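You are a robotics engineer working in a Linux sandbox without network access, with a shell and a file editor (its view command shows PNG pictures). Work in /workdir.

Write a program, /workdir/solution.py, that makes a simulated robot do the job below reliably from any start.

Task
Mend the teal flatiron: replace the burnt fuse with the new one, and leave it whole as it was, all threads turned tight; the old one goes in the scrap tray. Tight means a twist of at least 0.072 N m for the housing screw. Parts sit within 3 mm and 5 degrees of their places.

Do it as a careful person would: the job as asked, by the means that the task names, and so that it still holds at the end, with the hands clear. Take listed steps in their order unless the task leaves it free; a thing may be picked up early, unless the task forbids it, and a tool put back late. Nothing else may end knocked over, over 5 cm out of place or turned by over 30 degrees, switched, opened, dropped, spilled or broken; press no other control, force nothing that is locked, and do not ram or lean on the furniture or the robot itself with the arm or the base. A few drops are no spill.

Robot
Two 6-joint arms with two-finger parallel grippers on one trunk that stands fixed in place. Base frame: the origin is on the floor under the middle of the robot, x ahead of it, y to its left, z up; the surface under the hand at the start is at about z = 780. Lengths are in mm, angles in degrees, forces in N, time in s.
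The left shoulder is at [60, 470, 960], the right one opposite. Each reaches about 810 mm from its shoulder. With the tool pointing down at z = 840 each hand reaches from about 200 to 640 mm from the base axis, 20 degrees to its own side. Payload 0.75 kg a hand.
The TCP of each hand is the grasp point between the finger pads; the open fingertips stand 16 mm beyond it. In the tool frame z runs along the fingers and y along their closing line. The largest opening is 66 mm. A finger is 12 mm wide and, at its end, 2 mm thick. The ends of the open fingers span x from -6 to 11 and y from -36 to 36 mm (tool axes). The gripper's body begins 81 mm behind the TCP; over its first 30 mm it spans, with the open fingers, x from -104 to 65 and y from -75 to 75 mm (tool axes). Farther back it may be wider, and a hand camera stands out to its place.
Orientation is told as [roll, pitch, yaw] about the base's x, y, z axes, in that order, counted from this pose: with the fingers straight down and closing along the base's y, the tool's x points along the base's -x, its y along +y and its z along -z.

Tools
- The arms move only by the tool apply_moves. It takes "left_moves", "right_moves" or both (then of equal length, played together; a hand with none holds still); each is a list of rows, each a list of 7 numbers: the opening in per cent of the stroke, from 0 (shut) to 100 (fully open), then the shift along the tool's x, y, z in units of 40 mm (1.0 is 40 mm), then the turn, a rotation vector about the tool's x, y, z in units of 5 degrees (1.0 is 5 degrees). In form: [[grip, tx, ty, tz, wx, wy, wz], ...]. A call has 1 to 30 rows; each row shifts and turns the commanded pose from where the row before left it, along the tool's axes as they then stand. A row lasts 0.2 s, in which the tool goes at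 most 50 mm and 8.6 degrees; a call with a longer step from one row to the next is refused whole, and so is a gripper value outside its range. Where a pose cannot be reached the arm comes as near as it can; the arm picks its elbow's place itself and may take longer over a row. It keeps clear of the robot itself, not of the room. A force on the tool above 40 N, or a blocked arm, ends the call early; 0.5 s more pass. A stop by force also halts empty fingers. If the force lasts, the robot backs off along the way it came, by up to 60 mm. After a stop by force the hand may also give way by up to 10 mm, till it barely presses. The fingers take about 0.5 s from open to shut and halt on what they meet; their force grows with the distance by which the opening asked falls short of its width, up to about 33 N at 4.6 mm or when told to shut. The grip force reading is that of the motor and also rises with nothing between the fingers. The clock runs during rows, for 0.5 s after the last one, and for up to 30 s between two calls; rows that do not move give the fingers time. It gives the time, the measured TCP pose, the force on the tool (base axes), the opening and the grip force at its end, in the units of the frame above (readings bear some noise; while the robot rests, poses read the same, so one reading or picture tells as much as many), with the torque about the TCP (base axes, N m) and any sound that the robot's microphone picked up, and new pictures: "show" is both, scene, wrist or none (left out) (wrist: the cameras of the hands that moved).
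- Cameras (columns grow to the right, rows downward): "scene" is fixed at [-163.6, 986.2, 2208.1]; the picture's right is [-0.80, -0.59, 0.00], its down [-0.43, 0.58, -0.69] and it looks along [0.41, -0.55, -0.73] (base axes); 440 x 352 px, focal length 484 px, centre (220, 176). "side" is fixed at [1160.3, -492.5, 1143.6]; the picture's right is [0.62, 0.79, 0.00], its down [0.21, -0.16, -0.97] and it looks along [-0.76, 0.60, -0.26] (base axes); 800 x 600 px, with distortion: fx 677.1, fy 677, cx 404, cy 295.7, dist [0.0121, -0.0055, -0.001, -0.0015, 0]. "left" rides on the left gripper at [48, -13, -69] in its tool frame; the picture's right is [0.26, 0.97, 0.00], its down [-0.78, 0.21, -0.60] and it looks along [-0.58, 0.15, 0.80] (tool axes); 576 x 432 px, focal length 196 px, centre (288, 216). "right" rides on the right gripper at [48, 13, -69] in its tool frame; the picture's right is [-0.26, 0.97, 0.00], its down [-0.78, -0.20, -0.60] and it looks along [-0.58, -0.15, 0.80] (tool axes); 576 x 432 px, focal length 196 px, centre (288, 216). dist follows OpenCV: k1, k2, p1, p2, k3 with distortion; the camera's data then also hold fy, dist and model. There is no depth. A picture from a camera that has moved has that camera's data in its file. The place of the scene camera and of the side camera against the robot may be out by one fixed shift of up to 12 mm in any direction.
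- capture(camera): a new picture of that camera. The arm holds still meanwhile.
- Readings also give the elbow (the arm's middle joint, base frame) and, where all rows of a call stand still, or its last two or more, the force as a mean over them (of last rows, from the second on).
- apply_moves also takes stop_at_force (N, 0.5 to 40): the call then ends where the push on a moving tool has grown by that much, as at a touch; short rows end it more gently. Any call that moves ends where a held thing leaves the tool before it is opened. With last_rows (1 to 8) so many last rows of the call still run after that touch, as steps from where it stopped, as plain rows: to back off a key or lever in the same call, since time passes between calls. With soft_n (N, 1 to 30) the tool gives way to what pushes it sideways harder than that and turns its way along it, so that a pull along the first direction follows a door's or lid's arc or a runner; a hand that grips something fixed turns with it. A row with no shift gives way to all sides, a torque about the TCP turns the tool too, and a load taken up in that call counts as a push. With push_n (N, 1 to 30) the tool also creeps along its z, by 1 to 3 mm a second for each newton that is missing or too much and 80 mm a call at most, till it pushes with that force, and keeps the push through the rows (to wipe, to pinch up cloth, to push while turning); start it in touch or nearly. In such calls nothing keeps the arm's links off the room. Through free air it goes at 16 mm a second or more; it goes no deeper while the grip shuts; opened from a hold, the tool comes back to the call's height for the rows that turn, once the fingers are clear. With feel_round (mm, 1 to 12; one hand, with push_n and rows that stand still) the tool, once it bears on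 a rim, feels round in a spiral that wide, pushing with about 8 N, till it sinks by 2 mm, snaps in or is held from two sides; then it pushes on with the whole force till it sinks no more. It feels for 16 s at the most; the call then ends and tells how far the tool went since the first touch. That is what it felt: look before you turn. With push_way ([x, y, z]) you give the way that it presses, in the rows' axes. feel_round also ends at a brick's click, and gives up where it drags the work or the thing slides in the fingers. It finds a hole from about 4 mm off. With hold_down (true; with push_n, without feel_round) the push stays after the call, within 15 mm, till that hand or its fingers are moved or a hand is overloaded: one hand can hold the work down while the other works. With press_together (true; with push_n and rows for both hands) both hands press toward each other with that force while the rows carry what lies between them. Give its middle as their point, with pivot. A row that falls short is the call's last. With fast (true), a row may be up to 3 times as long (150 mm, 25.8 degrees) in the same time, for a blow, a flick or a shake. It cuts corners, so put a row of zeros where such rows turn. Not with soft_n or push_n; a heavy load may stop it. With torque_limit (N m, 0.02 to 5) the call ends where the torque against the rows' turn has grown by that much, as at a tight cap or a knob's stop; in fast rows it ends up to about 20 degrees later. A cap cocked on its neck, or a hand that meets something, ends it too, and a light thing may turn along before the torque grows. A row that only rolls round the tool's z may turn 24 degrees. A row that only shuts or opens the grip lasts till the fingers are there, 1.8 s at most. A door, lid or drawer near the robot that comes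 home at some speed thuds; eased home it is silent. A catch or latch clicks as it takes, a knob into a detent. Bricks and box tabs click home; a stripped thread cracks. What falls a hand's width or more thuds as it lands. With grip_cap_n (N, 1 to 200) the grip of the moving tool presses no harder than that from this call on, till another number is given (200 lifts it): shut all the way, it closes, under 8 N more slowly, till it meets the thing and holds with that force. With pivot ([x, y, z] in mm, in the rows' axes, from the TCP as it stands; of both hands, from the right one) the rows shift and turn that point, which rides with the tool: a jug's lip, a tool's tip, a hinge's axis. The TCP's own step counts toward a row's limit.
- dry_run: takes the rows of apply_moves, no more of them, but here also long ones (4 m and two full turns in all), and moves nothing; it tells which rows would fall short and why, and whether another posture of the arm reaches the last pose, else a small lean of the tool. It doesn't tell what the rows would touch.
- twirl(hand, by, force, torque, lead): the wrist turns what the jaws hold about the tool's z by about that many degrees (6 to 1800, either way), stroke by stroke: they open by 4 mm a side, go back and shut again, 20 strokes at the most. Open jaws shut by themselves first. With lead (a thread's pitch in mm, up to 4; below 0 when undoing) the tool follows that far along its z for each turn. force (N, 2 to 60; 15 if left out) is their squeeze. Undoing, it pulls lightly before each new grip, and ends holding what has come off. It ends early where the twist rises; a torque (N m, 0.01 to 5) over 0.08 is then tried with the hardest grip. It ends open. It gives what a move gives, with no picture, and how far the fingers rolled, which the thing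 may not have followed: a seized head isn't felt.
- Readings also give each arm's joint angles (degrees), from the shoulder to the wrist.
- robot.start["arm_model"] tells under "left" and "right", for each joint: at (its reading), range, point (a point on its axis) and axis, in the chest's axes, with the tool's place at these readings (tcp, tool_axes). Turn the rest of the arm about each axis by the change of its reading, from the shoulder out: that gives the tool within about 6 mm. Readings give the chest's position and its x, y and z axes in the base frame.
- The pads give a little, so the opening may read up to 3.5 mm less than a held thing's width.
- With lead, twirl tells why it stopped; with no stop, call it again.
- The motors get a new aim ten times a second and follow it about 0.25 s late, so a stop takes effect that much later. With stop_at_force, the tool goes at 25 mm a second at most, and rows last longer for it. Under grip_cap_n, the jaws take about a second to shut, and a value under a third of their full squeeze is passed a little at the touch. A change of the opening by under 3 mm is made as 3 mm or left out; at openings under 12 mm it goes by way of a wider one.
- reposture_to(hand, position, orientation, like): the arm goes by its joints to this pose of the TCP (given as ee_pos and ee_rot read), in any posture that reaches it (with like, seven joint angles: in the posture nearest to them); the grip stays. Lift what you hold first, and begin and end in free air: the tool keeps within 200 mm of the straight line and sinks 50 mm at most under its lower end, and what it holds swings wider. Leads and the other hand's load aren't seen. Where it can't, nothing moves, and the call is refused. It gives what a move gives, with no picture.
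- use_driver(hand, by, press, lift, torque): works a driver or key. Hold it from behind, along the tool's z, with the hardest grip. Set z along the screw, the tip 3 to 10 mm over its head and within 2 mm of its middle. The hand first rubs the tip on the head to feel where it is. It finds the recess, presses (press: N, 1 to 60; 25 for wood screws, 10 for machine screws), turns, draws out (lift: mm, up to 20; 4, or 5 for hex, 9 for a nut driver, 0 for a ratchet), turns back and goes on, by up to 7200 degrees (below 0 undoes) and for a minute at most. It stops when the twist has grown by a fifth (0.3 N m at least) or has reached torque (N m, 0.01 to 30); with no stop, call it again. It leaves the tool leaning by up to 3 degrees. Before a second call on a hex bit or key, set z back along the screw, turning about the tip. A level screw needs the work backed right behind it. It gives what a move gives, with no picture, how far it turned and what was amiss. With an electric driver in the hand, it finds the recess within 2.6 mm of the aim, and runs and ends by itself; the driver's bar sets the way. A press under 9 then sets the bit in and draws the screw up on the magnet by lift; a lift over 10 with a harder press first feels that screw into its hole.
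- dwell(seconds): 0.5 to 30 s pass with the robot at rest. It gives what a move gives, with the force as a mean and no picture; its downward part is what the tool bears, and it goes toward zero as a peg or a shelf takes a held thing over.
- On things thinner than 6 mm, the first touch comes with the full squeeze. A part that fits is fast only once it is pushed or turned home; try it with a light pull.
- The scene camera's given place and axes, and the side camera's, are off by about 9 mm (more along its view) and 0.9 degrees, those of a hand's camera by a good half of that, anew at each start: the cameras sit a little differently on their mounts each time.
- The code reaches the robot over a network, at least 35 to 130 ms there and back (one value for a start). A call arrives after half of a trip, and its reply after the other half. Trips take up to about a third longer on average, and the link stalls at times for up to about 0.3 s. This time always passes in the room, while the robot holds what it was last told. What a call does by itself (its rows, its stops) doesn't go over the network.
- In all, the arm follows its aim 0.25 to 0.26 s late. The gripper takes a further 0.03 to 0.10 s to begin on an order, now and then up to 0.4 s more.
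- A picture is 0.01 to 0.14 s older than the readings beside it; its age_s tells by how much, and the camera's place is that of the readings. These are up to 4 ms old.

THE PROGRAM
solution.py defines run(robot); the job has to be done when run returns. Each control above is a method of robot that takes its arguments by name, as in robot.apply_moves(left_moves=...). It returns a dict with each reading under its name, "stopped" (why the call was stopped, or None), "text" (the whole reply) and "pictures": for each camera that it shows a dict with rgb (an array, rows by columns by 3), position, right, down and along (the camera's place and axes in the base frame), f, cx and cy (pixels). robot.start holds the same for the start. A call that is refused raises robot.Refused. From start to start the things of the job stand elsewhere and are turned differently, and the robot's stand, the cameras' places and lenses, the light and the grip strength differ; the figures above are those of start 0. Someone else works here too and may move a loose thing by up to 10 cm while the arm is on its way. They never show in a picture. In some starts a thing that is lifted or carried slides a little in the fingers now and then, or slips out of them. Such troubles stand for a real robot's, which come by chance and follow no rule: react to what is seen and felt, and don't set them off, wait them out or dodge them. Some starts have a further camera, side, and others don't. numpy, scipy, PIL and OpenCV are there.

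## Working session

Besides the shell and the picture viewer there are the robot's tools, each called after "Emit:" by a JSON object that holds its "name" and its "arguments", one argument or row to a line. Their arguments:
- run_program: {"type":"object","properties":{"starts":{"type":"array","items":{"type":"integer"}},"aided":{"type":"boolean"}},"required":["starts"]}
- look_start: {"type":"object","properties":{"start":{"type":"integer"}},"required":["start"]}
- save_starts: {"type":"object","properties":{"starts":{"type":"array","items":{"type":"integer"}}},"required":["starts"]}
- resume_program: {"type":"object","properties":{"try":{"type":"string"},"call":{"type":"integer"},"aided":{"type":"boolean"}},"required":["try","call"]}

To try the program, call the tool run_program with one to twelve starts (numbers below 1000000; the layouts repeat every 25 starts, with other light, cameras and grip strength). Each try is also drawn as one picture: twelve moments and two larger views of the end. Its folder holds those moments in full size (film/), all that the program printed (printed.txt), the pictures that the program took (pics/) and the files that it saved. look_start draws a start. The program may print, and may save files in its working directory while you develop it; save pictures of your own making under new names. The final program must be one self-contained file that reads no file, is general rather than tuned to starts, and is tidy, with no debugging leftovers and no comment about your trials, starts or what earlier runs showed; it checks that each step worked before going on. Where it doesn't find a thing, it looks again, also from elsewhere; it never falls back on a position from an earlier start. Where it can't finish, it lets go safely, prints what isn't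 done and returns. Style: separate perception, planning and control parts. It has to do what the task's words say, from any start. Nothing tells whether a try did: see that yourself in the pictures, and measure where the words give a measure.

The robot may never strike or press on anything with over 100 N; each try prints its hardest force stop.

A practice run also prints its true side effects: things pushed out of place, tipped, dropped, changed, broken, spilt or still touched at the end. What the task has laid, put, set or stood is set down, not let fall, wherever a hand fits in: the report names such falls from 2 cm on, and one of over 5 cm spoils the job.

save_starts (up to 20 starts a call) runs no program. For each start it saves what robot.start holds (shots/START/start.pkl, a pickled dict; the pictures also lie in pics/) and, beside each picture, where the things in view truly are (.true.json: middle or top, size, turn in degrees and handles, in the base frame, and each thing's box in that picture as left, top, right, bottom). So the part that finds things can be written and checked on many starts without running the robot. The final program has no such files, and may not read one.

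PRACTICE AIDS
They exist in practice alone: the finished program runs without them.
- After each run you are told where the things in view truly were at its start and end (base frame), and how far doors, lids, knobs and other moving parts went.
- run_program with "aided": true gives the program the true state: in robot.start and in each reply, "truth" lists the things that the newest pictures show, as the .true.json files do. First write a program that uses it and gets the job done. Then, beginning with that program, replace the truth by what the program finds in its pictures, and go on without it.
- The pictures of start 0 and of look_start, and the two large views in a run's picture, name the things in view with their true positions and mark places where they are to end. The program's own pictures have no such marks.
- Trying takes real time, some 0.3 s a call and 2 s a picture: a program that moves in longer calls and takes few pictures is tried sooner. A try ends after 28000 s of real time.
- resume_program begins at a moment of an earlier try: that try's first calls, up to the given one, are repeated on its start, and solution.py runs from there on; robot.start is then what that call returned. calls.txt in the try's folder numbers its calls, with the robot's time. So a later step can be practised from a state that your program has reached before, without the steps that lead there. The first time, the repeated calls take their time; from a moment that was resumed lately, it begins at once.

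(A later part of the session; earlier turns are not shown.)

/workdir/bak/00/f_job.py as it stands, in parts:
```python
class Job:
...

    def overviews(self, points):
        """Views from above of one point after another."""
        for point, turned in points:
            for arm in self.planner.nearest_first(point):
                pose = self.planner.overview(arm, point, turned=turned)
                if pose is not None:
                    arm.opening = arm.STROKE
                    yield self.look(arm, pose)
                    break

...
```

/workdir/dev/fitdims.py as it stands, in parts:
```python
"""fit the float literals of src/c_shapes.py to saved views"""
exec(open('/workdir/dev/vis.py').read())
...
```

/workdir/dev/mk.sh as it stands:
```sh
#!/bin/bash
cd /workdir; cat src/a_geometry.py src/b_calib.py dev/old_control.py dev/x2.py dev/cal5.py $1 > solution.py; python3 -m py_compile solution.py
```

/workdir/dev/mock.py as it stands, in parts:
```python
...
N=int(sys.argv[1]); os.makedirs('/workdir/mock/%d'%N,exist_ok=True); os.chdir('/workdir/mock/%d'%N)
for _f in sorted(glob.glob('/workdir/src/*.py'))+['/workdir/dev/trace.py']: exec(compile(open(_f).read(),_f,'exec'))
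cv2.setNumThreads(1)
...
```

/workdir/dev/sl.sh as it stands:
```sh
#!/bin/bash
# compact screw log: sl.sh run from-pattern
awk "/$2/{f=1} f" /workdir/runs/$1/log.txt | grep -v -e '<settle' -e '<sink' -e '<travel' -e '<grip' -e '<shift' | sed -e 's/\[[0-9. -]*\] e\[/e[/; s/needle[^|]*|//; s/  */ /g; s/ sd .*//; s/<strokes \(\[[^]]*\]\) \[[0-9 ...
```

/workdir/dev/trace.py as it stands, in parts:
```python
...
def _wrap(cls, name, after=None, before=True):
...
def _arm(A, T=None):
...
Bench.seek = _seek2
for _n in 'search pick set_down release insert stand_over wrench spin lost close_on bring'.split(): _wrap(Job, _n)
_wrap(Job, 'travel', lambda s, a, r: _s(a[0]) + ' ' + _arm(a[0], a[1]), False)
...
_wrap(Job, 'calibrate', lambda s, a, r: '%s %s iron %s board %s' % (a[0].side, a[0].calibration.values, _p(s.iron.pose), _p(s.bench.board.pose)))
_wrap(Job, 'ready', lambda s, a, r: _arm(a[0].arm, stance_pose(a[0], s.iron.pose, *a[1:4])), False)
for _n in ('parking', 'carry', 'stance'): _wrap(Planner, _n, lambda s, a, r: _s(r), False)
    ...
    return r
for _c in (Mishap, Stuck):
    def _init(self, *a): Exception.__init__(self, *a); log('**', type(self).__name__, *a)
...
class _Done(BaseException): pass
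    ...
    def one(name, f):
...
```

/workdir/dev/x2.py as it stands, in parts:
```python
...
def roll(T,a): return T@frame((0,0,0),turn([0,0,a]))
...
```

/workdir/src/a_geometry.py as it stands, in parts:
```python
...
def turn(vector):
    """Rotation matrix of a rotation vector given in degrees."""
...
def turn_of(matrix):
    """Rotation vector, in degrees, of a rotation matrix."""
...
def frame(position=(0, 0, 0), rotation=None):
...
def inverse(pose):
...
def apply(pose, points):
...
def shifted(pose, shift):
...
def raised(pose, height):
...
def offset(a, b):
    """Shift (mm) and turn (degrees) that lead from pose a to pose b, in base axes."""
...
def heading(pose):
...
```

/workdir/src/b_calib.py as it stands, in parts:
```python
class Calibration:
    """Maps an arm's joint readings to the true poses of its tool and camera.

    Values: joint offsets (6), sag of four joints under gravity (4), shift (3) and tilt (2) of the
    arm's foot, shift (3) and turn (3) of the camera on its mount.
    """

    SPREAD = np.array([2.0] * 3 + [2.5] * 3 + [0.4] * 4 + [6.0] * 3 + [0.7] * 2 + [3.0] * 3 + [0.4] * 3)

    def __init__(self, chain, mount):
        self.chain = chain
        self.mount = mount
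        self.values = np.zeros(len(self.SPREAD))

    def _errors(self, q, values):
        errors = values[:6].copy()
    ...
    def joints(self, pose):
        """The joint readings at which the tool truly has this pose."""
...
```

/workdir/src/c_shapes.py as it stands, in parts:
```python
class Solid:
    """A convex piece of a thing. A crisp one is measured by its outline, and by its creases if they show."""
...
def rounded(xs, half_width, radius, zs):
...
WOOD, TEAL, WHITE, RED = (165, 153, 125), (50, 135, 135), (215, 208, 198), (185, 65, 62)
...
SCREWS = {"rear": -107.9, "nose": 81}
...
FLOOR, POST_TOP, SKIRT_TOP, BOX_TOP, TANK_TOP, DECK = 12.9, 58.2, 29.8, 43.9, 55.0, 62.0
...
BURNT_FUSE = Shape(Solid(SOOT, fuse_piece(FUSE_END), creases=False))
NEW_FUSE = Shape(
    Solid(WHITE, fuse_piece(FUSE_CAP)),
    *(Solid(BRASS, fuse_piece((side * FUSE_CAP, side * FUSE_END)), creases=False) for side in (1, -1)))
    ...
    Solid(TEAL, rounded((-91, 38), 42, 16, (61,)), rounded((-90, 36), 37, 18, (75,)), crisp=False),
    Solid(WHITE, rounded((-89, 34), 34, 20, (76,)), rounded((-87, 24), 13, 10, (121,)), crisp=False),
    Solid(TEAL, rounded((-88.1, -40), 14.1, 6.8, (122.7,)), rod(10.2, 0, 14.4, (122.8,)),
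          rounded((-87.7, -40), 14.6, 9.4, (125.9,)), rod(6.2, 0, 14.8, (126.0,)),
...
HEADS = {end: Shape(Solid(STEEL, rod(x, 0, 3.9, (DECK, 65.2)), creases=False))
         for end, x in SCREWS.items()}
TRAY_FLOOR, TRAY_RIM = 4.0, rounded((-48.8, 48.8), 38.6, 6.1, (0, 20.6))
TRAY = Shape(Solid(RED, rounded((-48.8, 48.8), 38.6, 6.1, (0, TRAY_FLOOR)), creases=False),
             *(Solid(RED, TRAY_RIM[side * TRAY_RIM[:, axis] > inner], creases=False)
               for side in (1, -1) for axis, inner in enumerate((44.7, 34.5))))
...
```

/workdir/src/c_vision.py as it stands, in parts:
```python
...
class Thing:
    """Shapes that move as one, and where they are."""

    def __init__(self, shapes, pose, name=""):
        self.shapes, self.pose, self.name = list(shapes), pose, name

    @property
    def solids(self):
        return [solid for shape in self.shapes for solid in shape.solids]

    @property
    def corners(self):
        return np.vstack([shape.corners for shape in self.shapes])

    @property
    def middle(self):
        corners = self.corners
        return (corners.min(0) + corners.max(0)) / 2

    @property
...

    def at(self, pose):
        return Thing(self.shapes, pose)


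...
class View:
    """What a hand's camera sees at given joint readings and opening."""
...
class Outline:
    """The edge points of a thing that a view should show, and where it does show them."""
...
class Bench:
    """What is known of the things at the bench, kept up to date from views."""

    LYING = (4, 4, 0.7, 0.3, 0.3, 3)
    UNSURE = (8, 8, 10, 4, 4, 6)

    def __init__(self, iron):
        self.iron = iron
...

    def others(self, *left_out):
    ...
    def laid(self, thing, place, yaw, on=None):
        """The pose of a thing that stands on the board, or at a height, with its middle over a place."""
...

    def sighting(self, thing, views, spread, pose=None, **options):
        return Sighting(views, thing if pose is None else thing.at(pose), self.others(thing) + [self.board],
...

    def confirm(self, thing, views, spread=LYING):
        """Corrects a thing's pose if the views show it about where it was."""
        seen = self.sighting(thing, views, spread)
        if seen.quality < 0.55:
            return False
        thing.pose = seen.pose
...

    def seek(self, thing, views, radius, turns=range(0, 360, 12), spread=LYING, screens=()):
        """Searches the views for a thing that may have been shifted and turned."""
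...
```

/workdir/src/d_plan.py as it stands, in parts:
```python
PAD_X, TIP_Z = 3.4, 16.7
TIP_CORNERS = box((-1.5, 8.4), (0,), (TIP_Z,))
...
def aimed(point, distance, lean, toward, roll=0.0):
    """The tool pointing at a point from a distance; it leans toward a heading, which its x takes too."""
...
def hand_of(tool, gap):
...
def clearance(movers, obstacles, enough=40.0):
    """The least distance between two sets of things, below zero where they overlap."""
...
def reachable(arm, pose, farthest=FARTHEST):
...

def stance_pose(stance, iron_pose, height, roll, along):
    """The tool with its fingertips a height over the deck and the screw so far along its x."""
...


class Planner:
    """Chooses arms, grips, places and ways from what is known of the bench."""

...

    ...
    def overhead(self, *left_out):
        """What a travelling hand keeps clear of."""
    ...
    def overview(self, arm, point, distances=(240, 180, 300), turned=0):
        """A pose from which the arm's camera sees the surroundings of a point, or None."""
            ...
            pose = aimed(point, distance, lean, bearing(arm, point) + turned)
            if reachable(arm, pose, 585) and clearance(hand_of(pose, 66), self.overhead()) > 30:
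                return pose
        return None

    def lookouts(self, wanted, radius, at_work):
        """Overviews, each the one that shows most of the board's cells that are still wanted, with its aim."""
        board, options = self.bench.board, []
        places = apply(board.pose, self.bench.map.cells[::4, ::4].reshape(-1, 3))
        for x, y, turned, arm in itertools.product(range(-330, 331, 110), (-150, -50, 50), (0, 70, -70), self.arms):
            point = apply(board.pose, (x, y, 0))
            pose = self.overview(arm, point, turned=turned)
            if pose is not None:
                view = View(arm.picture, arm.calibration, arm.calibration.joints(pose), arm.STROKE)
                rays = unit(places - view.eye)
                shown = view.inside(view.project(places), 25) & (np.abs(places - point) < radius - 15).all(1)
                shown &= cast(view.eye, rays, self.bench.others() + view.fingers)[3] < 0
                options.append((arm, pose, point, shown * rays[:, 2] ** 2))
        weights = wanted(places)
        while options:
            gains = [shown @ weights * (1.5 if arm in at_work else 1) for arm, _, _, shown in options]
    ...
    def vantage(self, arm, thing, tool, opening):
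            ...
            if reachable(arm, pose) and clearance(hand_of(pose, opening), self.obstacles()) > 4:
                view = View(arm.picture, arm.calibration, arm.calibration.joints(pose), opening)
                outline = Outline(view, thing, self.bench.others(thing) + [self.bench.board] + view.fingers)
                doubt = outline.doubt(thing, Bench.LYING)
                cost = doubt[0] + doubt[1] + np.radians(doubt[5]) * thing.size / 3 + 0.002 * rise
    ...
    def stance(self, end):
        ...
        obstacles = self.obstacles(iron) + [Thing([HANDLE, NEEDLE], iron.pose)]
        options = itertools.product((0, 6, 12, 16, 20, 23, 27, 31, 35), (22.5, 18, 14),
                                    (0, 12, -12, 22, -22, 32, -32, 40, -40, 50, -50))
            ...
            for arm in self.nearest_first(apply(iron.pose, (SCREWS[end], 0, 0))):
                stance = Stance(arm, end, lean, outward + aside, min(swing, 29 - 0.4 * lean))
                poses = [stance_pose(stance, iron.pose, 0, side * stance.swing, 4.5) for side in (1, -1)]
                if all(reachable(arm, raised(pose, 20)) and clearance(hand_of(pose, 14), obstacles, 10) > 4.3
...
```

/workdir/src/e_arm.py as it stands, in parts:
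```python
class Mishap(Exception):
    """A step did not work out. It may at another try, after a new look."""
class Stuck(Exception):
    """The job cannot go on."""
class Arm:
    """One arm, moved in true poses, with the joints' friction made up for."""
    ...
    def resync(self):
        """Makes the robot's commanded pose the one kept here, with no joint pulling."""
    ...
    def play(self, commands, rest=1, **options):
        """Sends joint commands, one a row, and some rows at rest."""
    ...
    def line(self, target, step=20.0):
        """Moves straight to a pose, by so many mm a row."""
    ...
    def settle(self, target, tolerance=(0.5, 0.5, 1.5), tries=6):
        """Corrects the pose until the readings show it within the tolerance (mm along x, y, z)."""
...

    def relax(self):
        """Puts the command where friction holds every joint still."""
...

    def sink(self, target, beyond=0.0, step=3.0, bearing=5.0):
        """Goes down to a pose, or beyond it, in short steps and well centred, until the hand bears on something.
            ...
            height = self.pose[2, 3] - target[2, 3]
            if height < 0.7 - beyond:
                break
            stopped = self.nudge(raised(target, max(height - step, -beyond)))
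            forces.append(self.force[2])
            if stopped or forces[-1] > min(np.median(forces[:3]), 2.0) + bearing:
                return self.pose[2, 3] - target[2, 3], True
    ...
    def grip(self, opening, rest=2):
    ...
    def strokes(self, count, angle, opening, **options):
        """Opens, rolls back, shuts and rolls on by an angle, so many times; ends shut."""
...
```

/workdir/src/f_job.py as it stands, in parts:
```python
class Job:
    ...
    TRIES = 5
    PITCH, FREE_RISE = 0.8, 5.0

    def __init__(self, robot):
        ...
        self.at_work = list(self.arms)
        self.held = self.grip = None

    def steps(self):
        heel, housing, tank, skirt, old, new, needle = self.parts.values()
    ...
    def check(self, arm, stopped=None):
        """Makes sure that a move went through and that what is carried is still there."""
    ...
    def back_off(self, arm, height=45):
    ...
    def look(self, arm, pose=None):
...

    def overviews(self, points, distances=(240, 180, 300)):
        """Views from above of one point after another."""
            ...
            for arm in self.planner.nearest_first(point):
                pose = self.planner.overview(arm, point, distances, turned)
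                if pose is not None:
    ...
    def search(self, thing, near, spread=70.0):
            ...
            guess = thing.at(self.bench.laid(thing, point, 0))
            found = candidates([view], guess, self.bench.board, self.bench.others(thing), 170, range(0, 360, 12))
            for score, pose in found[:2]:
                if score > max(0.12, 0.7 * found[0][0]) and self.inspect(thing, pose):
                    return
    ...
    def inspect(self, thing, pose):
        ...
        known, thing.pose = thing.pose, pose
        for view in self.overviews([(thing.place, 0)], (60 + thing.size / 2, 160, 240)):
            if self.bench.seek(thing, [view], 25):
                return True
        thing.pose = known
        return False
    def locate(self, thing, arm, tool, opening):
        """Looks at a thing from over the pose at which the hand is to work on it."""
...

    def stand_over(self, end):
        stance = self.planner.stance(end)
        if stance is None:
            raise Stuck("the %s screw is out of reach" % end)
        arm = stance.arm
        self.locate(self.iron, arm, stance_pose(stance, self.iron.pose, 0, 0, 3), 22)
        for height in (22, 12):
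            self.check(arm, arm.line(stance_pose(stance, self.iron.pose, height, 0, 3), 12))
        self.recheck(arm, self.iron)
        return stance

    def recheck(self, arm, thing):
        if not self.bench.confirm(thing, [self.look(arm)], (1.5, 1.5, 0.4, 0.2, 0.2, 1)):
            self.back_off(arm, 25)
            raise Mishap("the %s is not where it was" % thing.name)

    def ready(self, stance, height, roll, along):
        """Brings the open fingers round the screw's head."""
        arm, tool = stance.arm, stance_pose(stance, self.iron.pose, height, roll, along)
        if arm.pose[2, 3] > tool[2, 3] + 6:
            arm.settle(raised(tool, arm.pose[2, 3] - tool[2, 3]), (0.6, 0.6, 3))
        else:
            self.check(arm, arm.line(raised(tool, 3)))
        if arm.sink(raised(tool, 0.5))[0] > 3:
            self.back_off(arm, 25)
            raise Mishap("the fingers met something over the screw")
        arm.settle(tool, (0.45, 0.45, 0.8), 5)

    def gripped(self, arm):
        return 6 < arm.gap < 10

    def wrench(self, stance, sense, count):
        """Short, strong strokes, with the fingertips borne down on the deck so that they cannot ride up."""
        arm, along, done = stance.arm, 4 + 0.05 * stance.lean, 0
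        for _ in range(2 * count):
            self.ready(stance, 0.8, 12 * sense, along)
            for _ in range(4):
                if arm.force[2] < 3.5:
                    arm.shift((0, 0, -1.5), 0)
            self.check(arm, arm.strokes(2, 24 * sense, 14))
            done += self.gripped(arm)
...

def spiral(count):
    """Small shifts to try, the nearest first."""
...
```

```bash
cd /workdir
python3 - <<'E'
p='src/c_shapes.py'; s=open(p).read()
s=s.replace("""    Solid(WHITE, rounded((-89, 34), 34, 20, (76,)), rounded((-87, 24), 13, 10, (121,)), crisp=False),
""","""    Solid(WHITE, rounded((-89, 34), 34, 20, (76,)), rounded((-88, 26), 16, 11, (113,)), crisp=False),
    Solid(TEAL, rounded((-88, 26), 16, 11, (113,)), rounded((-87, 24), 13, 10, (123,)), crisp=False),
""")
open(p,'w').write(s)

p='src/b_calib.py'; s=open(p).read()
s=s.replace("[6.0] * 3 + [0.7] * 2 + [3.0] * 3","[7.0] * 3 + [0.7] * 2 + [4.0] * 3")
open(p,'w').write(s)

p='src/c_vision.py'; s=open(p).read()
s=s.replace("""        seen = self.sighting(thing, views, spread)
        if seen.quality < 0.55:
""","""        level = self.laid(thing, thing.place, heading(thing.pose), self.ground(thing))
        seen = self.sighting(thing, views, spread, level)
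        if seen.quality < 0.5:
""")
s=s.replace("""    def sighting(self, thing""","""    def ground(self, thing):
        \"\"\"The height of what a thing stands on: the board, or the floor of the tray.\"\"\"
        in_tray = any(TRAY in other.shapes and np.linalg.norm(other.place - thing.place) < 40
                      for other in self.others(thing))
        return self.board.pose[2, 3] + TRAY_FLOOR * in_tray

    def sighting(self, thing""")
s=s.replace("LYING = (4, 4, 0.7, 0.3, 0.3, 3)","LYING = (4, 4, 1.0, 0.4, 0.4, 3)")
open(p,'w').write(s)

p='src/d_plan.py'; s=open(p).read()
a=s.index("def stance_pose("); b=s.index("class Planner:")
s=s[:a]+'''def stance_pose(stance, iron_pose, height, roll):
    """The tool with its fingertips a height over the deck, round a screw's head.

    The head lies next to the axis of the roll, or the strokes would drag the iron. A leaning tool is
    turned so that the corner of the fingertips at that axis is the low one.
    """
    tool = aimed((0, 0, 0), 0, stance.lean, stance.toward, 180 * (stance.lean > 8))
    spot = apply(tool, (1.0, 0, TIP_Z - 1.5))
    shift = SCREWS[stance.end] - spot[0], -spot[1], DECK + height - apply(tool, TIP_CORNERS)[:, 2].min()
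    return iron_pose @ shifted(tool, shift) @ frame(rotation=turn([0, 0, roll]))


'''+s[b:]
s=s.replace("stance_pose(stance, iron.pose, 0, side * stance.swing, 4.5)","stance_pose(stance, iron.pose, 0, side * stance.swing)")
s=s.replace("(0, 6, 12, 16, 20, 23, 27, 31, 35), (22.5, 18, 14)","(0, 3, 6, 12, 16, 18, 20, 23, 27, 31, 35), (22.5, 18, 14)")
s=s.replace("min(swing, 29 - 0.4 * lean)","min(swing, 30 - 0.4 * lean)")
s=s.replace("""            if reachable(arm, pose, 585) and clearance(hand_of(pose, 66), self.overhead()) > 30:
                return pose
        return None
""","""            if reachable(arm, pose, 585) and clearance(hand_of(pose, 66), self.overhead()) > 30:
                return pose
        return None

    def shown(self, arm, thing, pose, opening):
        \"\"\"The outline of a thing as the arm's camera would see it from a pose.\"\"\"
        view = View(arm.picture, arm.calibration, arm.calibration.joints(pose), opening)
        return Outline(view, thing, self.bench.others(thing) + [self.bench.board] + view.fingers)

    def close_ups(self, thing, at_work):
        \"\"\"Arms and poses for a close look at a thing, those that show most of it first.\"\"\"
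        options = []
        for arm, turned in itertools.product(self.arms, (0, 70, -70)):
            pose = self.overview(arm, thing.place, (70 + thing.size / 2, 170, 240), turned)
            if pose is not None:
                worth = self.shown(arm, thing, pose, arm.STROKE).worth.sum()
                options.append((worth * (1.5 if arm in at_work else 1), arm, pose))
        return [option[1:] for option in sorted(options, key=lambda option: -option[0])]
""")
s=s.replace("""                view = View(arm.picture, arm.calibration, arm.calibration.joints(pose), opening)
                outline = Outline(view, thing, self.bench.others(thing) + [self.bench.board] + view.fingers)
                doubt""","""                outline = self.shown(arm, thing, pose, opening)
                doubt""")
open(p,'w').write(s)

p='src/e_arm.py'; s=open(p).read()
s=s.replace("""    def relax(self):""","""    def roll(self, angle, **options):
        return self.play([self.command + (0, 0, 0, 0, 0, angle)], **options)

    def relax(self):""")
open(p,'w').write(s)

p='src/f_job.py'; s=open(p).read()
s=s.replace("if score > max(0.12, 0.7 * found[0][0])","if score > max(0.35, 0.8 * found[0][0])")
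s=s.replace("170, range(0, 360, 12))","170, thing.headings)")
s=s.replace("""        for view in self.overviews([(thing.place, 0)], (60 + thing.size / 2, 160, 240)):
            if self.bench.seek(thing, [view], 25):
                return True
""","""        for arm, pose in self.planner.close_ups(thing, self.at_work)[:1]:
            if self.bench.seek(thing, [self.look(arm, pose)], 25, thing.headings):
                return True
""")
s=s.replace("def overviews(self, points, distances=(240, 180, 300)):","def overviews(self, points):").replace("self.planner.overview(arm, point, distances, turned)","self.planner.overview(arm, point, turned=turned)")
s=s.replace("""    PITCH, FREE_RISE = 0.8, 5.0
""","""    THREAD, STROKE_OPENING = 6.3, 13.5
""").replace("""        self.held = self.grip = None
""","""        self.held = self.grip = None
        self.turned = dict.fromkeys(SCREWS, 0.0)
""")
a=s.index("    def stand_over("); b=s.index("def spiral(")
s=s[:a]+'''    def stand_over(self, end):
        stance = self.planner.stance(end)
        if stance is None:
            raise Stuck("the %s screw is out of reach" % end)
        arm = stance.arm
        self.locate(self.iron, arm, stance_pose(stance, self.iron.pose, 0, 0), 22)
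        for height in (24, 14):
            self.check(arm, arm.line(stance_pose(stance, self.iron.pose, height, 0), 12))
        self.recheck(arm, self.iron)
        return stance

    def recheck(self, arm, thing):
        if not self.bench.confirm(thing, [self.look(arm)], (2, 2, 1, 0.4, 0.4, 1.5)):
            self.back_off(arm, 25)
            raise Mishap("the %s is not where it was" % thing.name)

    def astray(self, stance, roll):
        """Whether the fingers stand too far from a screw's middle for a good grip."""
        error = offset(stance.arm.pose, stance_pose(stance, self.iron.pose, 0, roll))
        return np.linalg.norm(error[:2]) > 1.7 or np.linalg.norm(error[3:]) > 2.5

    def ready(self, stance, roll, bearing):
        """Brings the open fingers round the screw's head and lets them bear on the deck."""
        arm, tool = stance.arm, stance_pose(stance, self.iron.pose, 0, roll)
        for _ in range(4):
            height = arm.pose[2, 3] - tool[2, 3]
            if height > 4 or self.astray(stance, roll):
                over = raised(tool, max(height, 4))
                self.check(arm, arm.line(over))
                arm.settle(over, (0.7, 0.7, 2.5), 4)
            height, bears = arm.sink(tool, beyond=6, step=2.5, bearing=bearing, free=0.0)
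            if height > 3.3:
                break
            if bears and not self.astray(stance, roll):
                return
        self.back_off(arm, 25)
        raise Mishap("the fingers do not get round the %s screw" % stance.end)

    def turn_screw(self, stance, turns, swing, bearing):
        """Strokes until the fingers have made so many turns with the head between them; below zero undoes."""
        arm, sense, misses = stance.arm, np.sign(turns), 0
        goal = self.turned[stance.end] + turns
        arm.roll(swing * sense - turn_of(inverse(stance_pose(stance, self.iron.pose, 0, 0)) @ arm.pose)[2], rest=0)
        while sense * (goal - self.turned[stance.end]) > 0:
            self.ready(stance, swing * sense, bearing)
            for _ in range(4):
                stopped = arm.strokes(3, 2 * swing * sense, self.STROKE_OPENING)
                if stopped or not 6 < arm.gap < 10:
                    misses += 1
                    break
                self.turned[stance.end] += sense * swing / 60
                if sense * (goal - self.turned[stance.end]) <= 0 or self.astray(stance, swing * sense):
                    break
            arm.grip(self.STROKE_OPENING, 1)
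            if stopped:
                arm.resync()
            self.recheck(arm, self.iron)
            if misses > 6:
                self.back_off(arm, 25)
                raise Mishap("the fingers do not get the %s screw" % stance.end)

    def stands_out(self, stance, height):
        """Feels, from a touch on the deck, whether a screw's head reaches to a height over it."""
        arm = stance.arm
        tool = stance_pose(stance, self.iron.pose, 0, 0)
        over = raised(tool, arm.pose[2, 3] - tool[2, 3] + height)
        self.check(arm, arm.line(over))
        arm.settle(over, (0.8, 0.8, 0.6))
        arm.grip(0, 3)
        there = arm.gap > 4
        arm.grip(self.STROKE_OPENING)
        return there

    def resists(self, stance, limit=0.02):
        """Whether the screw holds against a stroke."""
        arm = stance.arm
        arm.roll(-24)
        arm.grip(0, 3)
        stopped = arm.roll(24, torque_limit=limit)
        arm.grip(self.STROKE_OPENING)
        if stopped:
            arm.resync()
        return bool(stopped)

    def undo(self, end):
        stance = self.stand_over(end)
        self.iron.shapes = [shape for shape in self.iron.shapes if shape is not HEADS[end]]
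        self.turn_screw(stance, -0.35, 12, 5)
        self.turn_screw(stance, min(-1.2 * self.THREAD - self.turned[end], -0.5), stance.swing, 3)
        out = self.stands_out(stance, 5.5)
        self.back_off(stance.arm, 25)
        if not out:
            self.turned[end] = -1.0
            raise Mishap("the %s screw has not come out" % end)
        self.turned[end] = -1.2 * self.THREAD

    def do_up(self, end):
        stance = self.stand_over(end)
        self.turn_screw(stance, 1.0, stance.swing, 3)
        self.resists(stance)
        self.turn_screw(stance, max(0.3 - self.turned[end], 0.5), stance.swing, 3)
        self.turn_screw(stance, 0.55, 12, 5)
        self.resists(stance)
        self.turn_screw(stance, 0.15, 12, 5)
        self.resists(stance, 0.035)
        out = self.stands_out(stance, 4.5)
        self.back_off(stance.arm, 25)
        if out:
            self.turned[end] = -0.7 * self.THREAD
            raise Mishap("the %s screw has not gone in" % end)
        self.iron.shapes.append(HEADS[end])


'''+s[b:]
open(p,'w').write(s)

p='src/e_arm.py'; s=open(p).read()
s=s.replace("def sink(self, target, beyond=0.0, step=3.0, bearing=5.0):","def sink(self, target, beyond=0.0, step=3.0, bearing=5.0, free=None):")
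s=s.replace("""            if height < 0.7 - beyond:
                break
""","""            if free is not None and height < 3 and self.force[2] > free + bearing:
                return height, True
            if height < 0.7 - beyond:
                break
""")
s=s.replace("if stopped or forces[-1] > min(np.median(forces[:3]), 2.0) + bearing:","if stopped or forces[-1] > (min(np.median(forces[:3]), 2.0) if free is None else free + 2) + bearing:")
open(p,'w').write(s)

p='src/c_vision.py'; s=open(p).read()
s=s.replace("""    def at(self, pose):""","""    @property
    def headings(self):
        \"\"\"The turns at which to try it in a search: half a circle if both its ends look alike.\"\"\"
        return range(0, 180 if self.shapes[0] in (NEW_FUSE, BURNT_FUSE, TRAY) else 360, 12)

    def at(self, pose):""")
open(p,'w').write(s)

p='dev/trace.py'; s=open(p).read()
s=s.replace("stand_over wrench spin lost","stand_over turn_screw lost")
s=s.replace("_arm(a[0].arm, stance_pose(a[0], s.iron.pose, *a[1:4])), False)","_arm(a[0].arm, stance_pose(a[0], s.iron.pose, 0, a[1])), False)\nfor _n in ('stands_out', 'resists'): _wrap(Job, _n, lambda s, a, r: '%s %s turned %.2f' % (a[1:], r, s.turned[a[0].end]), False)\n_wrap(Job, 'pick', lambda s, a, r: _arm(a[1].arm), False)\n_wrap(Job, 'back_off', lambda s, a, r: _arm(a[0]), False)")
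s=s.replace("for _c in (Mishap, Stuck):","""MOVES = []; _play = Arm.play
def _play2(self, commands, rest=1, **o):
    q0, c0 = self.q.copy(), self.command.copy(); r = _play(self, commands, rest, **o)
    MOVES.append((_CALLS[0], self.side, q0, c0, len(commands), self.q.copy(), self.command.copy(), self.force.copy(), _AIM[0])); _AIM[0] = None
    if len(MOVES) % 20 == 0: pickle.dump(MOVES, open('moves.pkl', 'wb'))
    return r
Arm.play = _play2; _nudge = Arm.nudge; _AIM = [None]
def _nudge2(self, target, *a, **k):
    _AIM[0] = self.calibration.joints(target); return _nudge(self, target, *a, **k)
Arm.nudge = _nudge2
for _c in (Mishap, Stuck):""")
open(p,'w').write(s)
E
timeout 300 python3 dev/plans.py 0 2 5 12 17 8 22 3| cut -c1-100;  dev/mk2.sh 8 12
```

```text
0 [455  33] heel R0 | rear R l6 t180 s14 | nose L l0 t0 s22 | needle L0 | hous L20 | tank L14 | skir
2 [355 -17] heel R0 | rear R l6 t180 s14 | nose L l0 t0 s22 | needle L0 | hous L14 | tank L0 | skir 
5 [355 133] heel R0 | rear L l6 t180 s14 | nose L l0 t0 s22 | needle L0 | hous L0 | tank L0 | skir L
12 [405 133] heel R8 | rear L l6 t180 s14 | nose L l0 t0 s22 | needle L0 | hous L0 | tank L0 | skir 
17 [455 133] heel R20 | rear R l18 t180 s22 | nose L l0 t0 s22 | needle L0 | hous L0 | tank L0 | ski
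8 [505 133] heel R32 | rear R l27 t168 s19 | nose L l0 t0 s22 | needle L0 | hous L8 | tank L0 | skir
22 [505 183] heel L26 | rear R l35 t140 s16 | nose L l0 t0 s22 | needle L0 | hous L0 | tank L0 | ski
3 [455  84] heel R0 | rear R l6 t180 s14 | nose L l0 t0 s22 | needle L0 | hous L8 | tank L0 | skir L
--- 8
Stopped: no room for the heel rest
Not done: take the heel rest off; undo the rear screw; undo the nose screw; free the needle; take the housing off; take the tank off; take the skirt off; put the burnt fuse in the scrap tray; fit the 
 114.0   52 ** Mishap no room for the heel rest
 138.3   60 ** Mishap no room for the heel rest
 162.6   68 ** Mishap no room for the heel rest
 186.9   76 ** Mishap no room for the heel rest
 211.2   84 ** Mishap no room for the heel rest
 211.2   84 ** Stuck no room for the heel rest
 216.5   85 == end wall 253
 216.5   85 MOCK end {'heel rest', 'housing', 'tank', 'skirt', 'burnt fuse', 'new fuse': False, 'needle'} {'rear': 0.0, 'nose': 0.0} needle True old fuse from tray [-623.8  156.  -783.9]
--- 12
  31.4   18   MOCK overlap hand -3.2 load 3.0 at [391.   81.5 935.4]
  31.4   18   MOCK overlap hand -4.3 load 3.0 at [396.2  95.2 935. ]
 553.6  272   MOCK overlap hand 3.0 load -3.9 at [404.8 111.5 888.6]
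1252.6  658 == end wall 199
1252.6  658 MOCK end {'heel rest', 'housing', 'tank', 'skirt', 'burnt fuse': False, 'new fuse', 'needle'} {'rear': (-13.0), 'nose': (-13.0)} needle True old fuse from tray [-
```

```bash
cd /workdir; ls; ls src dev runs | head -150; wc -l src/*
```

```text
__pycache__
bak
data
dev
mock
pics
runs
shots
solution.py
src
start0
v
dev:
an2.py
an3.py
an4.py
an5.py
an6.py
an7.py
an8.py
b_cand.py
build.sh
cal5.py
e1.py
e10.py
e11.py
e12.py
e13.py
e14.py
e15.py
e16.py
e17.py
e18.py
e19.py
e2.py
e20.py
e21.py
e22.py
e23.py
e24.py
e25.py
e26.py
e27.py
e28.py
e29.py
e3.py
e30.py
e31.py
e32.py
e33.py
e34.py
e35.py
e36.py
e37.py
e38.py
e39.py
e4.py
e40.py
e41.py
e42.py
e5.py
e6.py
e7.py
e8.py
e9.py
fitcal.py
fitdims.py
fitted.py
kin.py
last.sh
lg.sh
lib.py
mk.sh
mk2.sh
mock.py
mont.py
old_control.py
plans.py
rect.py
rv.py
sfm.py
sl.sh
t1.py
t2.py
t3.py
t4.py
tmp.py
trace.py
vis.py
vt.py
x2.py
xlib.py

runs:
003_start2
004_start17
004_start22
005_start5
006_start5
007_start19
007_start22
007_start5
007_start8
008_start5
009_start5
010_start5
011_start5
012_start5
013_start5
014_start5
015_start5
016_start5
017_start5
018_start5
019_start5
020_start5
021_start5
022_start5
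023_start5
024_start5
025_start5
026_start5
027_start5
028_start5
029_start5
030_start5
031_start5
032_start5
033_start5
034_start5
035_start5
036_start5
037_start5
038_start5
039_start5
040_start5
041_start5
042_start5
043_start5
044_start5
045_start5
046_start5
047_start5
048_start5
049_start5
050_start5
051_start5
052_start5
053_start5
054_start25
054_start26
054_start30
054_start33
054_start37
054_start42

src:
a_geometry.py
b_calib.py
c_shapes.py
c_vision.py
d_plan.py
  126 src/a_geometry.py
   43 src/b_calib.py
  186 src/c_shapes.py
  407 src/c_vision.py
  369 src/d_plan.py
  186 src/e_arm.py
  557 src/f_job.py
 1874 total
```

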